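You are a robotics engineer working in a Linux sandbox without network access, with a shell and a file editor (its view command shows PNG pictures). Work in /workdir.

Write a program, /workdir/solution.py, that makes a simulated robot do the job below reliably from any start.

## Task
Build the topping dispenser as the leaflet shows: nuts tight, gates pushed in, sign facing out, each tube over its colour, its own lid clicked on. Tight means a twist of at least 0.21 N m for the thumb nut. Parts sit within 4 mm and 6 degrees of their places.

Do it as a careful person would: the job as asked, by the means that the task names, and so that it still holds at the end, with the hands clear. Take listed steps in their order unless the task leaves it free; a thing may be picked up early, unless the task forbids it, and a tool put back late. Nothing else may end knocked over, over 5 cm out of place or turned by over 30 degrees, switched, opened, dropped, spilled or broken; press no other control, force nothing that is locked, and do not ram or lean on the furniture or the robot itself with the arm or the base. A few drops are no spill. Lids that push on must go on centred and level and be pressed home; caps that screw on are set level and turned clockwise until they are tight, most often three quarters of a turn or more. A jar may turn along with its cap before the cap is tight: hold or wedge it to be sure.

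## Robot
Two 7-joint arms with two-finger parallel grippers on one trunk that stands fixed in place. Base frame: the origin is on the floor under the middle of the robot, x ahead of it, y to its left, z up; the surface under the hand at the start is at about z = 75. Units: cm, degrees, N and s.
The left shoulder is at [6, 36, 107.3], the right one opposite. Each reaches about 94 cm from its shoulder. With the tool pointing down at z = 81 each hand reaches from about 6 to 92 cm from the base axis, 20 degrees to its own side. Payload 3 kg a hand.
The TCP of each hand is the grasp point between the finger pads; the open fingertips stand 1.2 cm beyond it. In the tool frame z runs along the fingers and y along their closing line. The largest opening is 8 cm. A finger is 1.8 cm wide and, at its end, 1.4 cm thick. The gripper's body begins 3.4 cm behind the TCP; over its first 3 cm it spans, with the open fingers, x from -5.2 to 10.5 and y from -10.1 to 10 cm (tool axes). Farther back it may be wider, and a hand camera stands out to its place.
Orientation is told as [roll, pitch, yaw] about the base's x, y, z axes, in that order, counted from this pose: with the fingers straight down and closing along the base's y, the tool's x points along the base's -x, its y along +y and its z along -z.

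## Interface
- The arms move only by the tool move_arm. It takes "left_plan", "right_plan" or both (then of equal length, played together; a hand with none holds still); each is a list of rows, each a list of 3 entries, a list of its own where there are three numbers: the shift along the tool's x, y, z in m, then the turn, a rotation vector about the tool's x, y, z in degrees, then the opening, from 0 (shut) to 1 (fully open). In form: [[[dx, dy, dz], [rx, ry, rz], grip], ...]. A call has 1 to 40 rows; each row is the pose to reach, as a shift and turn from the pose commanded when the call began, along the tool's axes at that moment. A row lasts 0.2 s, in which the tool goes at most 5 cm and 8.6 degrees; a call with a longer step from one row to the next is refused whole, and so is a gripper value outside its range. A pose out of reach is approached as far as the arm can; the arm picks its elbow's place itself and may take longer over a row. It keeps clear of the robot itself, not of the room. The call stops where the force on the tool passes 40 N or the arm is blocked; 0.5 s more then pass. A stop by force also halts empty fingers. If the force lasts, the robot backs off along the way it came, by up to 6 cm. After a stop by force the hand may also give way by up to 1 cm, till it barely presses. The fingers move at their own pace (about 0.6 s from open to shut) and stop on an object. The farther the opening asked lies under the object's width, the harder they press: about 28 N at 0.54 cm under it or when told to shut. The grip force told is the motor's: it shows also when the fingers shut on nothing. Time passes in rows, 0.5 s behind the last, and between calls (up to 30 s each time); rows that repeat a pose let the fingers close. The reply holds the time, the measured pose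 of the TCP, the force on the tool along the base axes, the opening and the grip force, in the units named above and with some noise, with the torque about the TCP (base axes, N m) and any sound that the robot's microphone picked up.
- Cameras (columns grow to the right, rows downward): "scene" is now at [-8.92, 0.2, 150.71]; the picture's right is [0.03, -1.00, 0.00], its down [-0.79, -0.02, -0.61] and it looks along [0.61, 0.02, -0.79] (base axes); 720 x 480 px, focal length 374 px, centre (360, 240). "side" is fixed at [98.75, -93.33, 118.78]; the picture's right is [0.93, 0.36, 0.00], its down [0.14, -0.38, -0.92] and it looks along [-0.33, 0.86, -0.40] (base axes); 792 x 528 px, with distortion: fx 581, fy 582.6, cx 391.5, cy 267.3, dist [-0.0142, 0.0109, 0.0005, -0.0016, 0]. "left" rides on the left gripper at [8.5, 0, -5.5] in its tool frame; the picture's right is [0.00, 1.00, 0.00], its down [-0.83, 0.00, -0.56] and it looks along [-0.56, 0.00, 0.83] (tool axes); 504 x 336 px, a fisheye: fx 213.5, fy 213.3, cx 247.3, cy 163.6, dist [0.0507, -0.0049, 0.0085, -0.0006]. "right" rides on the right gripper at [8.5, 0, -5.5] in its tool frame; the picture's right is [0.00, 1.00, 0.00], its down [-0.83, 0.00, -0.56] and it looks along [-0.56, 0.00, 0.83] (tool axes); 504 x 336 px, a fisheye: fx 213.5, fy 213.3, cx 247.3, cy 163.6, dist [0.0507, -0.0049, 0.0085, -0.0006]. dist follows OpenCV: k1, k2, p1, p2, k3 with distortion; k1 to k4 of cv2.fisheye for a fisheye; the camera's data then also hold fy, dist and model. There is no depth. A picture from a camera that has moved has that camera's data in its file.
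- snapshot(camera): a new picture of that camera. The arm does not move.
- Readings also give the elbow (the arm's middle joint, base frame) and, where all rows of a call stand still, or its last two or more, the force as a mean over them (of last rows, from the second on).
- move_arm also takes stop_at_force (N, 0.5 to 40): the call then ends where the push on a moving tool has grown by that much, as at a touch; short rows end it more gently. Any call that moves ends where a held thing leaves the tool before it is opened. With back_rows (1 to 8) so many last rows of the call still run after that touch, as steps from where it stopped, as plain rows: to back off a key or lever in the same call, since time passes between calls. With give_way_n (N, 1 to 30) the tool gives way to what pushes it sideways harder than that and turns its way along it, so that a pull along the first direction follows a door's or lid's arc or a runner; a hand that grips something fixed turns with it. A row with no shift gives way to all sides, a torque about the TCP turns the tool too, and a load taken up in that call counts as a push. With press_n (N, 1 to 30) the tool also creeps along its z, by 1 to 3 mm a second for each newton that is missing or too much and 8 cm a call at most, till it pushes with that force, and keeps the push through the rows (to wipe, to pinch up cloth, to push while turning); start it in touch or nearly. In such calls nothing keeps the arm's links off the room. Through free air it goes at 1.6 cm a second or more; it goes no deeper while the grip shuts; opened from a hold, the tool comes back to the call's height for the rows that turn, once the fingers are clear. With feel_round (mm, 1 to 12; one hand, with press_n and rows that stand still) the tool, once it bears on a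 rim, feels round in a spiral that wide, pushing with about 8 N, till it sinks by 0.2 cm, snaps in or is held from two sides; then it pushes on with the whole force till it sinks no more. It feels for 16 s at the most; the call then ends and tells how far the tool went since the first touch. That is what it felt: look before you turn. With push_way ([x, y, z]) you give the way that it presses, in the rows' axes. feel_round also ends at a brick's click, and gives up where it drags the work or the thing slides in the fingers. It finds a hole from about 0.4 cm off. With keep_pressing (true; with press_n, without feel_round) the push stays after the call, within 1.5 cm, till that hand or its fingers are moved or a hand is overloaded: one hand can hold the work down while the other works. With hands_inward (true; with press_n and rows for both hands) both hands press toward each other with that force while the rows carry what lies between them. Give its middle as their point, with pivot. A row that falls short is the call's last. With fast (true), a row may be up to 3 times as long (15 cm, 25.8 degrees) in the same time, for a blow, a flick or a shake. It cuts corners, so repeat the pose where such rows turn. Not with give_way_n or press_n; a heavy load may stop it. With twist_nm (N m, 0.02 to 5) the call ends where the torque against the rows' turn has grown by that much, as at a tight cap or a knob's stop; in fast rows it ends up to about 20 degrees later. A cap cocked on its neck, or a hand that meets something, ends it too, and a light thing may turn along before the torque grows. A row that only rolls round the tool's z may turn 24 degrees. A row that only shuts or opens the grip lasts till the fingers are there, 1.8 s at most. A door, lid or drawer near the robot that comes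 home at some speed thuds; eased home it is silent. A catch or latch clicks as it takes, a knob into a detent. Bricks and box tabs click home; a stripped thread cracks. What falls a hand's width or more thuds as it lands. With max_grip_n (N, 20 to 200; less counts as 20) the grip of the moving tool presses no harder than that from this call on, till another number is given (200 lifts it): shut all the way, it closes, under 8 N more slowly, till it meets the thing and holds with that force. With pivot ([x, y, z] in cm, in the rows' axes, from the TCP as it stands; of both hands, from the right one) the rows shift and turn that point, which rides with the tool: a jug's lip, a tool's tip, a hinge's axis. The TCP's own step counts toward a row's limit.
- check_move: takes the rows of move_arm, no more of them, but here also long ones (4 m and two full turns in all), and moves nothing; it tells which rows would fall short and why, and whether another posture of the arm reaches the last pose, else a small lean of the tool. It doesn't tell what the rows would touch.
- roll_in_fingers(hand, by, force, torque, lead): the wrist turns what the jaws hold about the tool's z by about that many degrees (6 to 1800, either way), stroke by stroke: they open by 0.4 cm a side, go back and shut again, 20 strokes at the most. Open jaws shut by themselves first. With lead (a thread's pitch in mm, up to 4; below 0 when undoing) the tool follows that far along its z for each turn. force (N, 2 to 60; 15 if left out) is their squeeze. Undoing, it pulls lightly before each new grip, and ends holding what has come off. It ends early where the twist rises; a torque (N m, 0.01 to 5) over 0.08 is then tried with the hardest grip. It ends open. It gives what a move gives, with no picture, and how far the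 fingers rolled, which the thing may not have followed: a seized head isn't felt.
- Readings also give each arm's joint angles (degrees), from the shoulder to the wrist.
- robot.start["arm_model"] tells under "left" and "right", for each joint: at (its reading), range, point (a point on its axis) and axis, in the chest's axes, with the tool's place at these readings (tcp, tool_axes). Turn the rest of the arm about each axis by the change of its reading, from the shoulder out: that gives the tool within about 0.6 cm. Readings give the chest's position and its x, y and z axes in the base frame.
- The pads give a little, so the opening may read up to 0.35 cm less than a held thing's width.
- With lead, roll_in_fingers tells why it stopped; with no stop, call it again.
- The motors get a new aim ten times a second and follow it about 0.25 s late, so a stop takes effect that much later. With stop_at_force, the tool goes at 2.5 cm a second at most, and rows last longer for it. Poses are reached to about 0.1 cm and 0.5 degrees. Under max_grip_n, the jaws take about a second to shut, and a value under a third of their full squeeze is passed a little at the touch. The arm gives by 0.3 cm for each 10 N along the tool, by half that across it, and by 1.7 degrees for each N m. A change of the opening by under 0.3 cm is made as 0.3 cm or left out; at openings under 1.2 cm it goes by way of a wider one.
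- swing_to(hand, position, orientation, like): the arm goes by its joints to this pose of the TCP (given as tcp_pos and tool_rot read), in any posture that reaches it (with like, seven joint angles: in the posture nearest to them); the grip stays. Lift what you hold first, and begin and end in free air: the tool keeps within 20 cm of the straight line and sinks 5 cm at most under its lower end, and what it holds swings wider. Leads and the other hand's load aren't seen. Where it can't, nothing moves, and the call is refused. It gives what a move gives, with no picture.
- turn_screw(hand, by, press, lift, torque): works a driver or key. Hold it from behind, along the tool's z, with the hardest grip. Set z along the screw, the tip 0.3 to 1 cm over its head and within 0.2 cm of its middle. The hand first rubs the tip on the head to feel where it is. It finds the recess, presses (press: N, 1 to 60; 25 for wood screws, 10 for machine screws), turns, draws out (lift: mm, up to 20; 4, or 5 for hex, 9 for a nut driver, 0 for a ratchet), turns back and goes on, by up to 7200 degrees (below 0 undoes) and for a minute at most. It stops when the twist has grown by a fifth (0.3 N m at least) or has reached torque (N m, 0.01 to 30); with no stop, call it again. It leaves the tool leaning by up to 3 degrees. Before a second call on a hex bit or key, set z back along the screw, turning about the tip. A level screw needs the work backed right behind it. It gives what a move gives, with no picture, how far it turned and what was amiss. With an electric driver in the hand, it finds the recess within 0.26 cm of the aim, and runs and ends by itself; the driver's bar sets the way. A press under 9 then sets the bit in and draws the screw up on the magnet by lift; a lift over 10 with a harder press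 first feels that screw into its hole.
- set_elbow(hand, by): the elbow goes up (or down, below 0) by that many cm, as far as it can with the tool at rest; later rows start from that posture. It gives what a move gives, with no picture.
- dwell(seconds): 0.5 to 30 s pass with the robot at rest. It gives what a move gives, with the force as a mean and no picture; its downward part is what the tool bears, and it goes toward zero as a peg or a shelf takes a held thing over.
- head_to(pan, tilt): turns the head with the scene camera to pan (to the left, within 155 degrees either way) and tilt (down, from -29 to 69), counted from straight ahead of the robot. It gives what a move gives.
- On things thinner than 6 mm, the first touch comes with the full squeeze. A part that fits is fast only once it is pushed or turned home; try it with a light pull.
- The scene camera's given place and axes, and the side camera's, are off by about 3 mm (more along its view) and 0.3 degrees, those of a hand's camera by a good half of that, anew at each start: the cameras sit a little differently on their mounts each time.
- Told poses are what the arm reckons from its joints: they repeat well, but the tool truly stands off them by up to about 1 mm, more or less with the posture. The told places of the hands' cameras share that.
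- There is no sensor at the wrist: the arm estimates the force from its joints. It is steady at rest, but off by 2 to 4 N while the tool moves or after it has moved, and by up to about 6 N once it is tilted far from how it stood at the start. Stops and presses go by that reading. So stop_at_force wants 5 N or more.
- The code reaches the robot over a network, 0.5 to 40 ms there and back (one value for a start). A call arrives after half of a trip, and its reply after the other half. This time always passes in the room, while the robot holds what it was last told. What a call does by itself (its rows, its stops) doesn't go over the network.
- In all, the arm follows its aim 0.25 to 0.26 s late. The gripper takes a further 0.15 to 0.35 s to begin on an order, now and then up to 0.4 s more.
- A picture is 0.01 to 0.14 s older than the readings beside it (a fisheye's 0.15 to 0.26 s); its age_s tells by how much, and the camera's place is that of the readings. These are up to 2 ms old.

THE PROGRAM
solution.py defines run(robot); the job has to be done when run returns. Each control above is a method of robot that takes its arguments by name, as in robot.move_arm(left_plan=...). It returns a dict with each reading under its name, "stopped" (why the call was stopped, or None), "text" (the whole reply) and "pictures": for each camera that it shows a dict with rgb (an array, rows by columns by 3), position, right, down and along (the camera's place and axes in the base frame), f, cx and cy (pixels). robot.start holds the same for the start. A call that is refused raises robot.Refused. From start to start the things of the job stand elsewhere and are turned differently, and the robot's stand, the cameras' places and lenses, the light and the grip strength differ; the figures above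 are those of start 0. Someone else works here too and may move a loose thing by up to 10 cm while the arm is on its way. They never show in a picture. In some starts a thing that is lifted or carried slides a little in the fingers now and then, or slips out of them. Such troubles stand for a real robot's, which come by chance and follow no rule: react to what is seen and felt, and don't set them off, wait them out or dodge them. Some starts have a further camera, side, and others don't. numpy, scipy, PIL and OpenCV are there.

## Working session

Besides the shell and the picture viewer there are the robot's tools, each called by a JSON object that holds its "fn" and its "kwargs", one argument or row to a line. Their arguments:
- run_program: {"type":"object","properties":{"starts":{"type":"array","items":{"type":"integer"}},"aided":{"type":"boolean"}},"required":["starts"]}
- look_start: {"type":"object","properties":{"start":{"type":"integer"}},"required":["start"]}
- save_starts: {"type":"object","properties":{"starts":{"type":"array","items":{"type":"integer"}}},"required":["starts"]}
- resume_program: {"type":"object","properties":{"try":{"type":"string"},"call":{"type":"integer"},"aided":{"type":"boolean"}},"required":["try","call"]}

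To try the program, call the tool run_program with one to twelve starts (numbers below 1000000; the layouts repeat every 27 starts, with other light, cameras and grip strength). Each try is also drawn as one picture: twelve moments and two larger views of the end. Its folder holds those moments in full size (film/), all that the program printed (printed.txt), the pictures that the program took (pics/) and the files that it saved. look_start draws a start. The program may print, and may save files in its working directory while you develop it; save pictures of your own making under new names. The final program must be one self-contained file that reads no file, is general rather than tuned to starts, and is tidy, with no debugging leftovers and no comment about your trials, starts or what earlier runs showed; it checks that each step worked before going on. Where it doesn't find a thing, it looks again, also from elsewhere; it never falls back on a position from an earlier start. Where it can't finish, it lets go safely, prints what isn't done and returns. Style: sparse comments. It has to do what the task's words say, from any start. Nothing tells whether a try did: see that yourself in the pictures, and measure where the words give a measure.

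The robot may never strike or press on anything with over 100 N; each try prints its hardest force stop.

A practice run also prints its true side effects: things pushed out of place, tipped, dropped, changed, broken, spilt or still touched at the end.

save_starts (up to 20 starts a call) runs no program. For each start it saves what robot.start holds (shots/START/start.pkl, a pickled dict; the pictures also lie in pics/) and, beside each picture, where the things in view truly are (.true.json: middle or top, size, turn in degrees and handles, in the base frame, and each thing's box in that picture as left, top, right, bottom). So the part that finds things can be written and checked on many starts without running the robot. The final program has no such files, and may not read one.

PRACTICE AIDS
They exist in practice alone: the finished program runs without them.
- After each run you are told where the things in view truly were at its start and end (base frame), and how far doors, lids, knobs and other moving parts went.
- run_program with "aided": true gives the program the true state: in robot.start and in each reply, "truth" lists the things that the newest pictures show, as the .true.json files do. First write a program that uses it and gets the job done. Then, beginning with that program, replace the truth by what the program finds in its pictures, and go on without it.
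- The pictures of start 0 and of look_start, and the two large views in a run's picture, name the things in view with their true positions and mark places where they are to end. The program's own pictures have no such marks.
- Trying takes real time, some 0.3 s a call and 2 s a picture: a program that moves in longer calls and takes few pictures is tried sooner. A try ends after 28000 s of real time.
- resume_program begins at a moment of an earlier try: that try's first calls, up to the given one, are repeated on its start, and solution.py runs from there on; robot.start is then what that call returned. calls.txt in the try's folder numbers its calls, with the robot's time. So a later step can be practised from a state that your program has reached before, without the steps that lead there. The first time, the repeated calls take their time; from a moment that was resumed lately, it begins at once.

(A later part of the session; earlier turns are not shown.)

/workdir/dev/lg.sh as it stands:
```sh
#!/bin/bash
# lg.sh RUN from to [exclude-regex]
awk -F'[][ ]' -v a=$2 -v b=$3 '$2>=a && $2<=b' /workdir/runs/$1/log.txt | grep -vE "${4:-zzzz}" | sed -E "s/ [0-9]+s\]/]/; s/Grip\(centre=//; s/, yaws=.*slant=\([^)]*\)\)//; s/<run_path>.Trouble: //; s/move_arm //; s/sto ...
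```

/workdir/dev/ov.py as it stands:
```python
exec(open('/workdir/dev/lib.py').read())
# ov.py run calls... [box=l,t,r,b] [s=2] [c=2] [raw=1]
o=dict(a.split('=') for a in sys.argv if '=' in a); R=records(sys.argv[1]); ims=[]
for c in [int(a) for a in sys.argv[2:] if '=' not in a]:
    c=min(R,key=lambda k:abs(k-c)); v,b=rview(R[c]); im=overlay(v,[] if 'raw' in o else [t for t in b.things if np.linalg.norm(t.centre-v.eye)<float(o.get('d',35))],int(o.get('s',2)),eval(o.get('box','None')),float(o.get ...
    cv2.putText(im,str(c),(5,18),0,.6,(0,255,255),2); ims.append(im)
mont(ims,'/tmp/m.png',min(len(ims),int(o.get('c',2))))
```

```bash
cd /workdir && W=240 dev/lg.sh 037_start112 156 250 "refit|snapshot|searched" | head -40; echo ......; W=240 dev/lg.sh 037_start112 560 800 "refit|snapshot|searched" | head -120
```

```text
[168] stand (63.53 -8.73 75.00|-116.9 t0.0) [(towed, 1, (60.78 12.57 75.00|-173.1 t0.0)), (swung, -1, (52.50 -3.98 75.00|120.0 t0.0))] []
[174] {stop: 8} left [57.8, -21.5, 83.91] F [1.1, 0.2, -0.1] gap 4.01 
[175] draw towed left (63.50 -8.81 75.00|-116.9 t0.0) (60.78 12.57 75.00|-173.1 t0.0) 1.77
[176] {} left [54.92, -12.87, 84.28] F [0.5, -0.6, 0.6] gap 0.00 stopped in row 13 (left hand): the held thing left the tool; the commanded pose is now the measured one
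[176] TROUBLE a move was stopped: stopped in row 13 (left hand): the held thing left the tool; the commanded pose is now the measured one
[194] stand (61.91 -3.90 75.00|-128.9 t0.0) [(towed, 1, (60.82 12.20 75.00|-174.4 t0.0)), (swung, -1, (52.50 -3.98 75.00|120.0 t0.0))] []
[200] {stop: 8} left [53.69, -15.26, 83.94] F [0.6, 0.4, 0.1] gap 3.97 
[201] draw towed left (61.94 -3.91 75.00|-128.9 t0.0) (60.82 12.20 75.00|-174.4 t0.0) 1.79
[202] {} left [50.96, -4.97, 84.39] F [1.7, -0.8, 0.4] gap 0.00 stopped in row 15 (left hand): the held thing left the tool; the commanded pose is now the measured one
[202] TROUBLE a move was stopped: stopped in row 15 (left hand): the held thing left the tool; the commanded pose is now the measured one
[219] stand (60.66 1.48 75.00|-144.6 t0.0) [(towed, 1, (60.86 11.79 75.00|-175.8 t0.0)), (swung, -1, (52.50 -3.99 75.00|120.0 t0.0))] []
[225] {stop: 8} left [49.69, -7.2, 83.95] F [-0.3, -0.2, -0.7] gap 4.01 
[226] draw towed left (60.71 1.44 75.00|-144.7 t0.0) (60.86 11.79 75.00|-175.8 t0.0) 1.77
[241] {stop: 8} left [74.09, 11.44, 83.94] F [-0.2, -0.2, -0.3] gap 3.97 
[242] draw swung left (59.91 11.28 75.00|-176.6 t0.0) (51.70 -4.21 75.00|120.0 t0.0) 1.79
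......
[567] {stop: 6} right [74.82, -69.93, 80.73] F [0.8, -1.9, 1.4] gap 5.70 
[570] gripped 4.01 18.8 [-1.2 -1.9 0.9] [ 0.06 0.03 0. -0.16 0.15 0.01]
[574] hold [-0.04 0.01] 0.64 gap 4.01
[576] hold [ 0. -0.] 0.64 gap 4.01
[580] {stop: 7} right [48.12, 2.72, 89.13] F [-2.1, -2.1, 1.9] gap 3.97 stopped in row 20 (right hand): the force on the tool changed by as much as was asked; the commanded pose now lies on the rows line, as far along as the tool got
[580] short 0.02
[583] seated [ 0.05 0.03 0.04 0.22 -0.7 -0.41] 0.65
[583] STEP 12 slide gate
[583] take slide gate (39.49 -24.27 75.00|-5.7 t0.0) right (0, -2.9, 2.0), width=2.8 lean 15 4.27
[591] {stop: 6} right [39.3, -27.15, 77.0] F [0.5, -0.9, 0.9] gap 4.39 
[596] gripped 2.81 18.9 [-1. 0.6 2. ] [ 0.04 -0.05 0.02 -0.07 0.3 0.26]
[599] brace left (13.52 0.98 13.79|-30.0 t165.0) [-0.01 -0.26 -0.97]
[602] {press_n: 30, keep_pressing: True, push_way: [0.26, -0.0, 0.97]} left [45.31, 7.85, 88.81] F [-7.8, 3.2, 32.1] gap 1.50 
[602] braced [-0.02 0. 0.02 0.19 -0.2 0.03] [-7.8 3.2 32.1]
[604] hold [-0.08 -0.01] 0.59 gap 2.79
[606] hold [ 0.04 -0. ] 0.57 gap 2.79
[609] {stop: 25} right [62.71, -6.91, 88.11] F [-0.6, -0.4, 1.7] gap 2.79 
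[609] shove 4.91 [ 0.01 -0.02 -0.06 0.3 ] [-0.6 -0.4 1.7] [-7.2 2.5 28.8]
[610] {stop: 25} right [62.49, -6.97, 88.21] F [1.6, -0.3, 0.5] gap 2.79 
[610] shove 4.66 [ 0.04 -0.06 0.01 -0.3 ] [ 1.6 -0.3 0.5] [-7.1 2.7 28.9]
[611] {stop: 25} right [62.36, -7.14, 88.24] F [3.7, 2.1, 0.7] gap 2.79 
[611] shove 4.41 [-0.01 -0.11 0.05 -0.1 ] [3.7 2.1 0.7] [-7.3 2.8 28.9]
[612] {stop: 25} right [62.3, -7.16, 88.13] F [0.3, -0.5, -1.0] gap 2.79 stops so far: 1, the hardest at 41 N | stopped in row 1 (left hand): the force on the tool passed its limit at 41 N (the readings are from after the stop); the command
[616] hold [-0.05 -0. ] 0.57 gap 2.79
[618] hold [ 0.29 -0. ] 0.40 gap 2.79
[619] {max_grip_n: 200} right [63.33, -6.67, 88.22] F [-1.3, -2.9, 1.5] gap 2.79 stops so far: 1, the hardest at 41 N
[621] {stop: 25} right [62.51, -6.99, 88.26] F [-1.3, -1.8, 0.5] gap 2.79 stops so far: 1, the hardest at 41 N
[621] shove 4.92 [ 0.04 -0.03 0.01 0. ] [-1.3 -1.8 0.5] [-0.5 1. -1.5]
[622] {stop: 25} right [62.38, -7.06, 88.36] F [2.8, 0.9, 1.3] gap 2.79 stops so far: 1, the hardest at 41 N
[622] shove 4.67 [ 0.03 -0.14 0.11 -0.1 ] [2.8 0.9 1.3] [-0.6 1. -1.3]
[623] {stop: 25} right [62.18, -7.2, 88.27] F [5.5, 0.6, 1.9] gap 2.79 stops so far: 1, the hardest at 41 N
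[623] shove 4.42 [ 0. -0.15 0.01 -0.2 ] [5.5 0.6 1.9] [-0.5 1.1 -1.4]
[624] {stop: 25} right [61.95, -7.36, 88.39] F [9.5, 4.7, 3.7] gap 2.79 stops so far: 1, the hardest at 41 N
[624] shove 4.17 [-0.04 -0.13 0.12 -0.4 ] [9.5 4.7 3.7] [-0.5 1.2 -1.2]
[625] {stop: 25} right [61.34, -7.68, 88.27] F [8.2, 0.8, 4.4] gap 2.79 stops so far: 1, the hardest at 41 N
[625] shove 3.67 [-0.04 0.07 0.03 0.2 ] [8.2 0.8 4.4] [-0.5 1. -0.9]
[626] {stop: 25} right [61.03, -7.87, 88.24] F [8.8, 1.8, 2.2] gap 2.79 stops so far: 1, the hardest at 41 N
[626] shove 3.20 [-0.08 -0.03 0. 0.2 ] [8.8 1.8 2.2] [-1.7 2.3 1.4]
[627] {stop: 25} right [60.58, -8.07, 88.2] F [11.5, 2.0, 2.2] gap 2.79 stops so far: 1, the hardest at 41 N
[627] shove 2.74 [-0.07 -0.01 -0.06 -0.2 ] [11.5 2. 2.2] [-0.7 1.3 -0.9]
[628] {stop: 25} right [60.12, -8.36, 88.21] F [11.3, -1.9, 3.4] gap 2.79 stops so far: 1, the hardest at 41 N
[628] shove 2.28 [-0.11 0.07 -0.04 0. ] [11.3 -1.9 3.4] [-0.2 1.2 -1. ]
[629] {stop: 25} right [59.85, -8.52, 88.29] F [11.6, -3.5, 1.9] gap 2.79 stops so far: 1, the hardest at 41 N
[629] shove 1.82 [-0.13 -0.07 0.04 0. ] [11.6 -3.5 1.9] [-0.3 1.3 -1.2]
[630] {stop: 25} right [59.4, -8.8, 88.31] F [14.2, -5.3, 5.2] gap 2.79 stops so far: 1, the hardest at 41 N
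[630] shove 1.35 [-0.16 -0. 0.07 0.2 ] [14.2 -5.3 5.2] [-0.3 1.3 -0.9]
[631] {stop: 25} right [58.98, -8.95, 88.29] F [14.4, -7.7, 4.4] gap 2.79 stops so far: 1, the hardest at 41 N
[631] shove 0.89 [-0.1 -0.03 0.04 0. ] [14.4 -7.7 4.4] [ 0. 1.1 -1.2]
[632] {stop: 25} right [58.57, -9.09, 88.34] F [18.2, -7.1, 6.2] gap 2.79 stops so far: 1, the hardest at 41 N
[632] shove 0.43 [-0.03 -0.06 0.1 0.1 ] [18.2 -7.1 6.2] [-0.4 1. -0.2]
[633] {stop: 25} right [58.07, -9.17, 88.29] F [16.6, -5.8, 4.9] gap 2.79 stops so far: 1, the hardest at 41 N
[633] shove -0.04 [ 0.16 -0.04 0.05 0.1 ] [16.6 -5.8 4.9] [-1.1 0.9 -0.1]
[634] {stop: 25} right [57.66, -9.38, 88.43] F [17.1, -0.3, 8.3] gap 2.79 stops so far: 1, the hardest at 41 N
[634] shove -0.50 [ 0.15 -0.07 0.15 -0.6 ] [17.1 -0.3 8.3] [-1.2 0.6 2.3]
[636] {max_grip_n: 200} right [57.91, -9.33, 88.29] F [-1.5, -1.7, 1.1] gap 4.01 stops so far: 1, the hardest at 41 N
[638] sticks out [-0.1 0.27 0. 0. 0. -0.05] 0.50
[640] seated [-0.06 -0.15 -0.1 -0.26 -2.69 -1.19] 0.49
[640] STEP 13 slide gate
[640] take slide gate (46.39 -19.88 75.00|97.3 t0.0) left (0, -2.9, 2.0), width=2.8 lean 15 4.80
[643] {max_grip_n: 200} left [49.16, -19.52, 88.51] F [-1.3, 1.4, 4.4] gap 8.00 stops so far: 1, the hardest at 41 N
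[644] take slide gate (46.20 -20.20 75.00|107.2 t0.0) left (0, -2.9, 2.0), width=2.8 lean 10 3.89
[649] {max_grip_n: 200} left [49.21, -19.46, 82.25] F [-0.6, 5.4, 19.7] gap 4.41 stops so far: 1, the hardest at 41 N
[650] {} left [49.31, -19.52, 82.24] F [0.3, 2.3, -0.8] gap 4.41 stops so far: 2, the hardest at 47 N | stopped in row 2 (left hand): the force on the tool passed its limit at 47 N (the readings are from after the stop); the commanded pose 
[650] TROUBLE a move was stopped: stopped in row 2 (left hand): the force on the tool passed its limit at 47 N (the readings are from after the stop); the commanded pose is now the measured one
[651] {max_grip_n: 200} left [49.31, -19.52, 82.26] F [0.1, 2.3, -1.1] gap 4.41 stops so far: 2, the hardest at 47 N
[653] {max_grip_n: 200} right [45.93, -50.08, 111.81] F [0.2, -0.5, -1.5] gap 4.01 stops so far: 2, the hardest at 47 N
[657] swing_to {hand: left, position: [46.0, 37.0, 112.0], orientation: [0, 0, 0], like: [-1.42, -28.04, 0.0, 139.06, -0.0, 68.99, -1.42]} left [46.03, 36.95, 111.99] F [0.4, 1.3, 1.6] gap 4.41 stops so far: 2, the hardest at 47 N
[659] {max_grip_n: 200} right [52.27, -3.72, 94.96] F [-1.3, -2.4, 1.6] gap 8.00 stops so far: 2, the hardest at 47 N
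[672] take slide gate (44.16 -32.14 75.00|4.1 t0.0) right (0, -2.52, 2.4), width=1.35 lean 10 1.61
[674] swing_to {hand: right, position: [46.0, -50.0, 112.0], orientation: [0, 0, 0], like: [-19.3, -23.66, 0.0, 135.39, 0.0, 68.27, -19.3]} right [45.99, -50.0, 112.04] F [-1.2, 0.4, 0.5] gap 8.00 stops so far: 2, the hardest at 47 N
[679] {max_grip_n: 200} right [44.34, -35.05, 81.13] F [0.4, -1.4, 0.3] gap 2.93 stops so far: 2, the hardest at 47 N
[681] {stop: 6} right [44.35, -35.09, 77.37] F [-0.3, -1.1, 0.7] gap 2.93 stops so far: 2, the hardest at 47 N
[683] {max_grip_n: 20} right [44.39, -35.09, 77.38] F [0.1, -0.8, 1.3] gap 1.37 stops so far: 2, the hardest at 47 N
[683] gripped 1.37 18.6 [ 0.1 -0.8 1.3] [ 0.06 -0.01 -0.02 -0.13 0.39 0.3 ]
[686] hold [-0.04 0.01] 0.60 gap 1.37
[687] {stop: 6} right [49.69, -32.68, 77.84] F [0.1, -1.1, 1.1] gap 1.37 stops so far: 2, the hardest at 47 N
[688] {stop: 6} right [49.74, -32.66, 77.37] F [0.3, -1.8, 4.3] gap 1.37 stops so far: 2, the hardest at 47 N
[689] {max_grip_n: 200} right [49.74, -32.64, 77.27] F [1.5, -1.6, 0.6] gap 2.56 stops so far: 2, the hardest at 47 N
[690] take slide gate (48.44 -30.49 75.00|30.0 t0.0) left (0, -2.9, 2.0), width=2.8 lean 10 4.74
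[694] {max_grip_n: 200} left [49.87, -32.93, 88.18] F [-0.9, 1.7, -0.7] gap 8.00 stops so far: 2, the hardest at 47 N
[698] {max_grip_n: 200} left [49.83, -33.11, 81.1] F [0.2, 2.1, 0.4] gap 4.41 stops so far: 2, the hardest at 47 N
[700] {stop: 6} left [49.91, -32.98, 76.94] F [-0.5, 0.9, 1.2] gap 4.41 stops so far: 2, the hardest at 47 N
[704] {max_grip_n: 20} left [49.9, -32.98, 76.94] F [0.6, 1.3, -1.1] gap 2.81 stops so far: 2, the hardest at 47 N
[704] gripped 2.81 18.7 [ 0.6 1.3 -1.1] [-0.01 0.04 -0.06 -0. -0. -0.18]
[707] {max_grip_n: 200} right [46.15, -50.05, 112.0] F [-0.7, -2.1, 1.0] gap 1.46 stops so far: 2, the hardest at 47 N
[707] brace right (-14.21 0.70 13.88|-180.0 t135.0) [-0.21 0.68 -0.71]
[710] {press_n: 30, keep_pressing: True, push_way: [0.71, -0.0, 0.71]} right [53.72, -18.68, 88.84] F [-0.3, -2.7, 30.5] gap 1.46 stops so far: 2, the hardest at 47 N
[710] braced [ 0.33 -0.01 -0.04 0.27 0.16 0.17] [-0.3 -2.7 30.5]
[712] hold [-0.03 -0.01] 0.63 gap 2.79
[714] hold [-0. 0.] 0.68 gap 2.79
[715] {max_grip_n: 200} left [57.93, -2.11, 88.11] F [-0.4, 1.5, 0.1] gap 2.79 stops so far: 2, the hardest at 47 N
[719] {stop: 25} left [57.11, -2.34, 88.08] F [-0.9, 1.8, -0.5] gap 2.79 stops so far: 2, the hardest at 47 N
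[719] shove 4.92 [ 0.05 -0.04 -0.02 -0.2 ] [-0.9 1.8 -0.5] [-0.5 -2.6 30.6]
[720] {stop: 25} left [56.91, -2.48, 88.1] F [0.7, 2.7, -0.9] gap 2.79 stops so far: 2, the hardest at 47 N
[720] shove 4.67 [-0.05 -0.04 0.01 0.1 ] [ 0.7 2.7 -0.9] [-0.6 -1.1 29. ]
[721] {stop: 25} left [56.74, -2.55, 88.14] F [4.5, 0.8, 0.3] gap 2.79 stops so far: 2, the hardest at 47 N
[721] shove 4.42 [-0.06 -0.12 0.04 -0.2 ] [4.5 0.8 0.3] [-0.6 -2.8 30.8]
[722] {stop: 25} left [56.46, -2.62, 88.15] F [9.0, -3.2, -0.9] gap 2.79 stops so far: 2, the hardest at 47 N
[722] shove 4.17 [-0.04 -0.08 0.05 -0.2 ] [ 9. -3.2 -0.9] [-0.5 -2.4 30.9]
[723] {stop: 25} left [56.02, -2.76, 88.18] F [11.2, -3.1, 1.1] gap 2.79 stops so far: 2, the hardest at 47 N
[723] shove 3.67 [-0.04 -0.12 0.08 -0.2 ] [11.2 -3.1 1.1] [-1.1 -2.8 31. ]
[724] {stop: 25} left [55.46, -3.01, 88.12] F [11.3, -2.1, 0.2] gap 2.79 stops so far: 2, the hardest at 47 N
[724] shove 3.20 [-0.1 0.05 0.05 0.4 ] [11.3 -2.1 0.2] [-0.9 -2.6 30.8]
[725] {stop: 25} left [55.08, -3.08, 88.17] F [11.9, -3.8, -0.2] gap 2.79 stops so far: 2, the hardest at 47 N
[725] shove 2.74 [-0.06 -0.04 0.08 0.1 ] [11.9 -3.8 -0.2] [-1. -2.6 31.1]
[726] {stop: 25} left [54.62, -3.24, 88.21] F [12.5, -6.0, 2.8] gap 2.79 stops so far: 2, the hardest at 47 N
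[726] shove 2.28 [-0.06 -0.04 0.1 -0.4 ] [12.5 -6. 2.8] [-0.7 -2.1 30.8]
[727] {stop: 25} left [54.09, -3.38, 88.11] F [15.2, -5.5, 4.2] gap 2.79 stops so far: 2, the hardest at 47 N
[727] shove 1.82 [-0.03 0.07 0.03 0.2 ] [15.2 -5.5 4.2] [-1.1 -2.8 31.3]
[728] {stop: 25} left [53.77, -3.47, 88.14] F [14.1, -7.7, 4.0] gap 2.79 stops so far: 2, the hardest at 47 N
[728] shove 1.35 [-0.02 -0.07 0.05 0. ] [14.1 -7.7 4. ] [-1.3 -2.4 31.3]
[729] {stop: 25} left [53.25, -3.65, 88.13] F [14.5, -7.8, 4.1] gap 2.79 stops so far: 2, the hardest at 47 N
[729] shove 0.89 [-0.02 0.02 0.04 0.1 ] [14.5 -7.8 4.1] [-1.4 -2.5 31.3]
[730] {stop: 25} left [52.8, -3.8, 88.12] F [14.6, -6.2, 3.6] gap 2.79 stops so far: 2, the hardest at 47 N
[730] shove 0.43 [-0.03 0.02 0.02 -0.2 ] [14.6 -6.2 3.6] [-1.2 -2.3 31.2]
[731] {stop: 25} left [52.45, -3.88, 88.14] F [14.9, -7.0, 3.0] gap 2.79 stops so far: 2, the hardest at 47 N
[731] shove -0.04 [-0.01 -0.07 0.05 0.1 ] [14.9 -7. 3. ] [-1.5 -2.4 31.2]
[732] {stop: 25} left [52.25, -3.92, 88.16] F [22.1, -5.1, 4.8] gap 2.79 stops so far: 2, the hardest at 47 N
[732] shove -0.50 [ 0. -0.34 0.06 -0.1 ] [22.1 -5.1 4.8] [-1.6 -2.5 31.8]
[734] {max_grip_n: 200} left [52.45, -3.8, 88.08] F [-0.1, 1.6, -1.1] gap 4.01 stops so far: 2, the hardest at 47 N
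```

```bash
cd /workdir && W=200 dev/lg.sh 037_start112 640 672 "snapshot" | sed -E 's/stops so far: [0-9]+, the hardest at [0-9]+ N//' | head -40; echo ....; W=200 dev/lg.sh 037_start112 734 840 "snapshot|shove|stop: 25" | sed -E 's/stops so far: [0-9]+, the hardest at [0-9]+ N//' | head -60; sed -n 641,652p runs/037_start112/calls.txt | cut -c1-200
```

```text
[640] seated [-0.06 -0.15 -0.1 -0.26 -2.69 -1.19] 0.49
[640] STEP 13 slide gate
[640] take slide gate (46.39 -19.88 75.00|97.3 t0.0) left (0, -2.9, 2.0), width=2.8 lean 15 4.80
[643] {max_grip_n: 200} left [49.16, -19.52, 88.51] F [-1.3, 1.4, 4.4] gap 8.00 
[644] refit slide gate (44.19 -32.57 75.00|3.5 t0.0) [-0.03 -0.07 0. 0. 0. 0.21] 0.62
[644] refit slide gate (46.20 -20.20 75.00|107.2 t0.0) [-0.19 -0.32 0. 0. 0. 9.96] 0.39
[644] take slide gate (46.20 -20.20 75.00|107.2 t0.0) left (0, -2.9, 2.0), width=2.8 lean 10 3.89
[646] refit slide gate (44.17 -32.53 75.00|3.6 t0.0) [-0.01 0.04 0. 0. 0. 0.05] 0.65
[646] refit slide gate (46.20 -20.20 75.00|107.2 t0.0) [ 0. 0.01 0. 0. 0. -0.03] 0.34
[648] refit slide gate (44.16 -32.14 75.00|4.1 t0.0) [-0.01 0.39 0. 0. 0. 0.48] 0.56
[648] refit slide gate (46.18 -20.19 75.00|107.5 t0.0) [-0.02 0.01 0. 0. 0. 0.35] 0.31
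[649] {max_grip_n: 200} left [49.21, -19.46, 82.25] F [-0.6, 5.4, 19.7] gap 4.41 
[650] {} left [49.31, -19.52, 82.24] F [0.3, 2.3, -0.8] gap 4.41  | stopped in row 2 (left hand): the force on the tool passed its limit at 47 N (the readings are f
[650] TROUBLE a move was stopped: stopped in row 2 (left hand): the force on the tool passed its limit at 47 N (the readings are from after the stop); the commanded pose is now the measured one
[651] {max_grip_n: 200} left [49.31, -19.52, 82.26] F [0.1, 2.3, -1.1] gap 4.41 
[653] {max_grip_n: 200} right [45.93, -50.08, 111.81] F [0.2, -0.5, -1.5] gap 4.01 
[657] swing_to {hand: left, position: [46.0, 37.0, 112.0], orientation: [0, 0, 0], like: [-1.42, -28.04, 0.0, 139.06, -0.0, 68.99, -1.42]} left [46.03, 36.95, 111.99] F [0.4, 1.3, 1.6] gap 4.41 stops 
[659] {max_grip_n: 200} right [52.27, -3.72, 94.96] F [-1.3, -2.4, 1.6] gap 8.00 
[665] refit stand (51.95 -4.26 75.00|117.2 t0.0) [-0.33 -0.48 0. 0. 0. 0.52] 0.20
[672] searched stand [52.28 -3.78 80.83] [((49.83 -4.89 75.00|107.3 t0.0), 0.56), ((47.54 2.33 75.00|107.4 t0.0), 0.4), ((51.28 -9.48 75.00|107.5 t0.0), 0.28), ((51.63 -3.71 75.00|117.8 t0.0), 0.22), 
[672] refit bridge (49.10 -4.95 84.40|107.7 t0.0) [-0.04 0.08 0. 0. 0. 0.06] 0.53
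[672] take slide gate (44.16 -32.14 75.00|4.1 t0.0) right (0, -2.52, 2.4), width=1.35 lean 10 1.61
....
[734] {max_grip_n: 200} left [52.45, -3.8, 88.08] F [-0.1, 1.6, -1.1] gap 4.01 
[736] refit valve body (49.15 -5.05 83.40|107.7 t0.0) [ 0.05 -0.09 0. 0. 0. 0.04] 0.52
[736] sticks out [0.07 0.14 0. 0. 0. 0.5 ] 0.47
[738] seated [-0.11 0.03 -0.13 0.51 -4.79 -0.02] 0.41
[738] STEP 14 slide gate
[738] take slide gate (44.91 -20.56 75.00|107.2 t0.0) left (0, -1.4, 1.7), width=2.8 lean 15 8.21
[741] {max_grip_n: 200} left [46.27, -20.17, 88.31] F [0.1, 2.5, -0.8] gap 8.00 
[742] refit slide gate (44.92 -20.59 75.00|107.5 t0.0) [ 0. -0.03 0. 0. 0. 0.27] 0.75
[744] refit slide gate (44.99 -20.61 75.00|107.5 t0.0) [ 0.07 -0.01 0. 0. 0. 0.04] 0.71
[745] {max_grip_n: 200} left [46.31, -20.16, 81.15] F [-0.6, 1.3, 0.2] gap 4.41 
[747] {stop: 6} left [46.35, -20.13, 76.6] F [0.1, 1.2, -0.2] gap 4.41 
[752] settle 0.08 0.06
[753] {max_grip_n: 20} left [46.32, -20.17, 76.61] F [-0.6, 1.4, -1.6] gap 2.79 
[753] gripped 2.79 19.0 [-0.6 1.4 -1.6] [-0.01 0.01 -0.09 0.43 -0.08 -0.11]
[754] TROUBLE the left hand has no free way
[757] hold [-0.02 -0. ] 0.47 gap 2.79
[758] {stop: 6} left [45.42, -31.91, 77.02] F [-0.1, 1.3, 0.2] gap 2.79 
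[759] {stop: 6} left [45.42, -31.89, 76.6] F [-0.6, 1.1, 1.8] gap 2.79 
[760] {max_grip_n: 200} left [45.44, -31.88, 76.45] F [2.7, 1.3, -0.8] gap 3.99 
[762] {max_grip_n: 200} right [46.0, -50.06, 111.93] F [0.0, -0.7, 0.4] gap 1.46 
[767] {max_grip_n: 200} right [49.99, -4.92, 94.98] F [-1.7, -3.4, 0.6] gap 7.96 
[772] refit stand (49.78 -4.88 75.00|107.6 t0.0) [-0.05 0.01 0. 0. 0. 0.33] 0.53
[772] refit bridge (49.08 -4.95 84.40|107.7 t0.0) [ 0.03 -0.01 0. 0. 0. -0.28] 0.56
[772] take slide gate (45.44 -30.51 75.00|0.0 t0.0) left (0, -2.9, 2.0), width=2.8 lean 10 4.33
[774] swing_to {hand: right, position: [46.0, -50.0, 112.0], orientation: [0, 0, 0], like: [-19.3, -23.66, 0.0, 135.39, 0.0, 68.27, -19.3]} right [46.03, -50.04, 111.97] F [0.1, -2.3, 1.3] gap 7.96 st
[776] {max_grip_n: 200} left [45.47, -33.35, 88.26] F [0.1, 0.6, -0.7] gap 8.00 
[777] refit slide gate (45.44 -30.43 75.00|-0.5 t0.0) [ 0. 0.08 0. 0. 0. -0.52] 0.70
[779] refit slide gate (45.47 -30.46 75.00|-0.4 t0.0) [ 0.03 -0.02 0. 0. 0. 0.08] 0.61
[780] {max_grip_n: 200} left [45.44, -33.39, 81.08] F [-0.1, 2.4, -2.0] gap 4.39 
[782] {stop: 6} left [45.47, -33.36, 76.91] F [-0.2, 3.1, -0.1] gap 4.39 
[784] {max_grip_n: 20} left [45.49, -33.37, 77.05] F [-0.7, 2.1, -0.6] gap 2.79 
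[784] gripped 2.79 18.7 [-0.7 2.1 -0.6] [ 0.04 -0.01 0.05 0.1 -0.3 -0.02]
[788] {max_grip_n: 200} right [46.04, -50.04, 111.99] F [0.2, -2.9, 0.2] gap 1.52 
[788] brace right (-7.81 0.70 15.38|180.0 t135.0) [-0.21 0.67 -0.71]
[791] {press_n: 30, keep_pressing: True, push_way: [0.71, -0.0, 0.71]} right [51.48, -12.53, 90.36] F [-8.5, -3.2, 28.6] gap 1.52 
[791] braced [-0. 0.01 -0.02 0.4 0.05 -0.1 ] [-8.5 -3.2 28.6]
[793] hold [ 0.01 -0.01] 0.62 gap 2.79
[795] hold [-0. 0.] 0.70 gap 2.79
[796] {max_grip_n: 200} left [55.71, 5.11, 88.2] F [-0.6, 1.1, -1.5] gap 2.79 
[800] {stop: 25} left [54.85, 4.87, 88.22] F [0.3, 1.9, -1.0] gap 2.79 
[801] {stop: 25} left [54.68, 4.77, 88.24] F [2.5, 2.4, 0.3] gap 2.79 
[802] {stop: 25} left [54.47, 4.76, 88.25] F [5.2, -0.2, -0.7] gap 2.79 
[803] {stop: 25} left [54.22, 4.6, 88.21] F [8.1, 2.2, 0.3] gap 2.79 
[804] {stop: 25} left [53.73, 4.49, 88.29] F [10.2, -1.4, 0.6] gap 2.79 
[805] {stop: 25} left [53.18, 4.29, 88.25] F [10.5, -2.8, 0.6] gap 2.79 
[806] {stop: 25} left [52.85, 4.17, 88.25] F [11.5, -3.9, 0.6] gap 2.79 
[807] {stop: 25} left [52.43, 4.07, 88.3] F [13.6, -5.0, 1.7] gap 2.79 
[808] {stop: 25} left [51.83, 3.88, 88.25] F [14.5, -5.3, 3.7] gap 2.79 
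[809] {stop: 25} left [51.5, 3.78, 88.28] F [13.8, -6.0, 3.1] gap 2.79 
[810] {stop: 25} left [50.94, 3.6, 88.22] F [12.9, -5.9, 2.9] gap 2.79 
[811] {stop: 25} left [50.65, 3.5, 88.23] F [13.5, -6.4, 3.9] gap 2.79 
[812] {stop: 25} left [50.13, 3.37, 88.26] F [16.5, -9.4, 2.9] gap 2.79 
[813] {stop: 25} left [49.98, 3.37, 88.31] F [24.1, -7.0, 5.2] gap 2.79 
[815] {max_grip_n: 200} left [50.21, 3.42, 88.18] F [0.1, 1.5, -0.5] gap 4.01 
[817] refit valve body (46.80 2.20 83.40|108.0 t0.0) [ 0.04 -0.09 0. 0. 0. 0.22] 0.52
[817] sticks out [0.05 0.11 0. 0. 0. 0.3 ] 0.48
[819] seated [-0.16 -0.03 0.12 -0.5 1.17 0.74] 0.54
[819] STEP 15 tube
[819] take tube (63.49 -66.22 75.00|0.0 t0.0) right (0, 0, 7.4), width=5.0 lean 0 0.33
[822] swing_to {hand: left, position: [46.0, 37.0, 112.0], orientation: [0, 0, 0], like: [-1.42, -28.04, 0.0, 139.06, -0.0, 68.99, -1.42]} left [46.0, 37.0, 112.01] F [-0.8, 2.8, 0.3] gap 4.01 stops s
641 1521.5 s move_arm
642 1526.3 s move_arm
643 1528.3 s move_arm
644 1528.7 s snapshot
645 1531.0 s move_arm
646 1531.5 s snapshot
647 1533.1 s move_arm
648 1533.5 s snapshot
649 1535.1 s move_arm
650 1536.1 s move_arm
651 1537.2 s move_arm
652 1538.5 s move_arm
```

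```bash
cd /workdir && python dev/ov.py 037_start112 644 646 648 && echo ok
```

```text
ok
```

View /tmp/m.png

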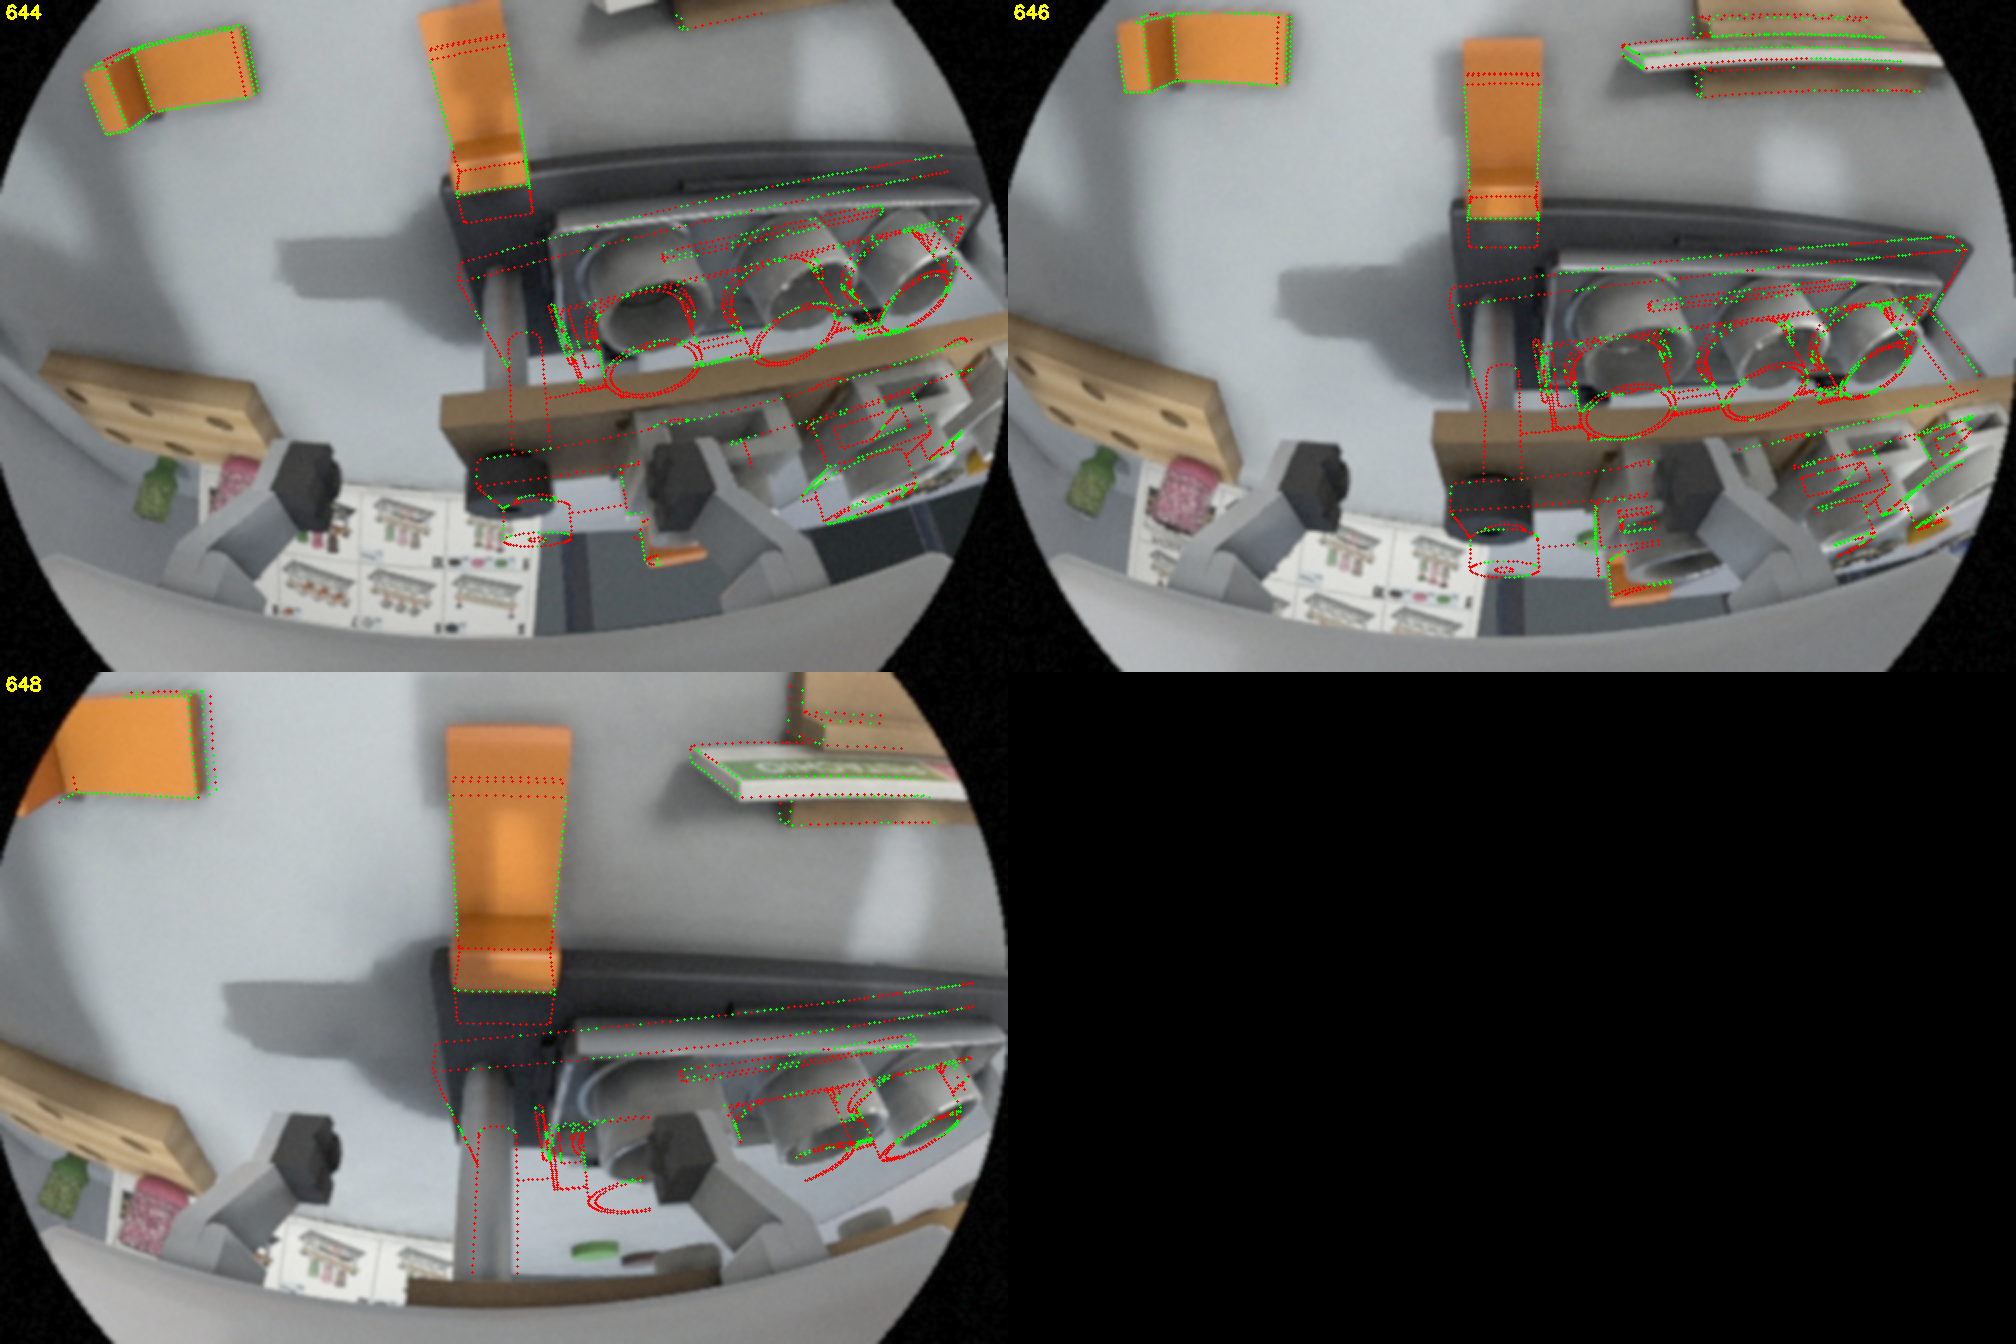

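```bash
cd /workdir && ls runs/037_start112/ runs/037_start112/film; ls runs/037_start112/pics | wc -l; ls runs/037_start112/pics | sed -n 1,20p; cat dev/harness.py
```

```text
runs/037_start112/:
calls.txt
film
film.png
jpg_00.pkl
jpg_01.pkl
jpg_02.pkl
jpg_03.pkl
jpg_04.pkl
jpg_05.pkl
jpg_06.pkl
jpg_07.pkl
jpg_08.pkl
jpg_09.pkl
jpg_10.pkl
jpg_11.pkl
jpg_12.pkl
jpg_13.pkl
log.txt
pics
printed.txt
solution.py
state_01.pkl
state_02.pkl
state_03.pkl
state_04.pkl
state_05.pkl
state_06.pkl
state_07.pkl
state_08.pkl
state_09.pkl
state_10.pkl
state_11.pkl
state_12.pkl
state_13.pkl
state_14.pkl
state_15.pkl
state_16.pkl
state_17.pkl
state_18.pkl
state_19.pkl
state_20.pkl
state_21.pkl
state_22.pkl
views.pkl

runs/037_start112/film:
00_0s.png
01_69s.png
02_151s.png
03_244s.png
04_399s.png
05_636s.png
06_1032s.png
07_1276s.png
08_1570s.png
09_1943s.png
10_2391s.png
11_2860s.png
520
000_left.json
000_left.png
000_right.json
000_right.png
000_scene.json
000_scene.png
000_side.json
000_side.png
003_left.json
003_left.png
004_right.json
004_right.png
007_left.json
007_left.png
008_right.json
008_right.png
010_left.json
010_left.png
011_right.json
011_right.png


# ---- practice harness
import sys, time, pickle, traceback
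cv2.setNumThreads(1)
np.set_printoptions(suppress=True, linewidth=200, precision=2)
KINDS = {k.name: k for k in list(globals().values()) + LIDS if isinstance(k, Kind)}
_S = dict(file=None, t0=time.time(), calls=0, pics=0, quiet=False)
def log(*a):
    if _S['quiet']: return
    text = ' '.join('%.2f' % x if isinstance(x, (float, np.floating)) else str(x) for x in a)
    if _S['file'] is None: print(text)
    else: print('[%d %ds]' % (_S['calls'], time.time() - _S['t0']), text, file=_S['file'], flush=True)
def P(pose): return '(%.2f %.2f %.2f|%.1f t%.1f)' % (*pose[:3, 3], yaw_of(pose), tilt_of(pose))
def dump(bench):
    if _S['file']:
        pickle.dump([(t.kind.name, t.pose, t.score, t.flavour) for t in [bench.table, bench.wall] + bench.things], open('bench_%04d.pkl' % _S['calls'], 'wb'))
def undump(rows):
    b = Bench.__new__(Bench); b.table, b.wall, *b.things = [Thing(KINDS[r[0]], np.array(r[1]), *r[2:4]) for r in rows]; rim = b.table.surface()[:, :2]; b.area = rim.min(0) - 2, rim.max(0) + 2; return b
def overlay(v, things, s=2, box=None, gamma=.8):
    im = cv2.resize(np.clip(255 * (v.rgb[..., ::-1] / 255) ** gamma, 0, 255).astype('u1'), None, fx=s, fy=s, interpolation=cv2.INTER_CUBIC)
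    v = copy.copy(v); v.carried = []
    for t in things:
        m = Matches(v, t.kind.shape, t.pose, 4, [(u.kind.shape, u.pose) for u in things if u is not t])
        tr = m.trust() / m.weight
        for p, w in zip(m.pixels, tr): cv2.circle(im, tuple(np.round((p + .5) * s - .5).astype(int).tolist()), 1 if s > 1 else 0, (0, 255, 0) if w > .4 else (0, 0, 255), -1)
    return im if box is None else im[box[1] * s:box[3] * s, box[0] * s:box[2] * s]
_call, _look = Rig.call, Rig.look
def _flush(rig):
    last = _S.pop('view', None)
    if last and _S['file']:
        n, v, hand, gap = last
        with open('views.pkl', 'ab') as f:
            pickle.dump(dict(call=n, pic=_S['pics'], hand=hand.name, tool=v.tool, mount=inverse(v.tool) @ v.pose, gap=gap, grey=v.grey,
                things=[(t.kind.name, t.pose, t.score, t.flavour) for t in [rig.bench.table, rig.bench.wall] + rig.bench.things] if rig.bench else None), f)
def _logged(self, control, **a):
    _flush(self)
    r = _call(self, control, **a); _S['calls'] += 1
    if control == 'snapshot' and _S['file']:
        p = r['pictures'][a['camera']]; p = dict({k: p[k] for k in ('f', 'fy', 'cx', 'cy', 'dist')}, jpg=cv2.imencode('.jpg', np.asarray(p['rgb'])[..., ::-1], [cv2.IMWRITE_JPEG_QUALITY, 96, cv2.IMWRITE_JPEG_SAMPLING_FACTOR, cv2.IMWRITE_JPEG_SAMPLING_FACTOR_444])[1].tobytes(), truth=r.get('truth'))
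        with open('jpg_%02d.pkl' % (_S['calls'] // 100), 'ab') as f: pickle.dump((_S['calls'], p), f)
    extra = [l for l in r['text'].split('\n') if l and not l.startswith(('left_', 'right_', 'chest', 'head', 'clock'))]
    opts = {k: v for k, v in a.items() if not k.endswith('_plan')}
    if control != 'snapshot' and (r['stopped'] or opts):
        h = a.get('hand') or ('left' if 'left_plan' in a else 'right')
        log('   ', control, {k: np.round(v, 2).tolist() if isinstance(v, (list, float)) else v for k, v in opts.items()}, h, self.reply[h + '_tcp_pos'], 'F', self.reply[h + '_contact_force'], 'T', self.reply[h + '_ft_torque'], 'gap', self.reply[h + '_finger_gap'], ' | '.join(extra)[:400])
    elif any('sound' in l.lower() or 'heard' in l.lower() for l in extra): log('   ', control, ' | '.join(extra)[:300])
    return r
def _looked(self, hand):
    v = _look(self, hand); _S['rig'] = self; _S['pics'] += 1; _S['view'] = (_S['calls'], v, hand, hand.gap); return v
Rig.call, Rig.look = _logged, _looked
_run = run
def run(robot):
    _S['file'] = open('log.txt', 'w'); _S['t0'] = time.time(); _S['calls'] = _S['pics'] = 0
    st = globals().get('RESUME')
    if st:
        _S['calls'] = st['calls']; fake = dict(right=[1, 0, 0], down=[0, 1, 0], along=[0, 0, 1], position=[0, 0, 0])
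        robot.start.update(pictures=dict(left=fake, right=fake), arm_model=dict(left=st['hands'][0][3], right=st['hands'][1][3]))
    try: (globals().get('practice') or _run)(robot)
    except Exception: log(traceback.format_exc()); print(traceback.format_exc()[-250:])
    if 'rig' in _S: _flush(_S['rig'])
    log('end; cpu', time.process_time())

def _state(b):
    T = [b.bench.table, b.bench.wall] + b.bench.things
    return dict(step=_S['step'], calls=_S['calls'], reply={k: v for k, v in b.rig.reply.items() if k.startswith(('left_', 'right_', 'chest'))}, things=[(t.kind.name, t.pose, t.score, t.flavour, T.index(t.parent) if t.parent else None) for t in T], area=b.bench.area,
        fitted={(k.name, p): T.index(t) for (k, p), t in b.fitted.items()}, hands=[(h.mount, h.grey, h.opening, h.model) for h in b.rig.hands],
        rest={k: v for k, v in vars(b).items() if isinstance(v, np.ndarray)})
def restore(b, st):
    b.bench = b.rig.bench = undump(st['things']); b.bench.area = st['area']; b.planner = Planner(b.rig)
    T = [b.bench.table, b.bench.wall] + b.bench.things
    for t, r in zip(T, st['things']): t.parent = T[r[4]] if r[4] else None
    b.fitted = {(KINDS[k], p): T[i] for (k, p), i in st['fitted'].items()}
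    for h, r in zip(b.rig.hands, st['hands']): h.mount, h.grey, h.opening, h.model = r
    vars(b).update(st['rest'])
def skip(b, name):
    _S['step'] = _S.get('step', -1) + 1
    st = globals().get('RESUME')
    if st and _S['step'] < st['step'] or _S['step'] > globals().get('LAST', 99) + 1 or _S['step'] in globals().get('SKIP', ()): return True
    if st and _S['step'] == st['step']: restore(b, st)
    log('STEP', _S['step'], name)
    if b.bench: pickle.dump(_state(b), open('state_%02d.pkl' % _S['step'], 'wb'))
    return _S['step'] > globals().get('LAST', 99)
```

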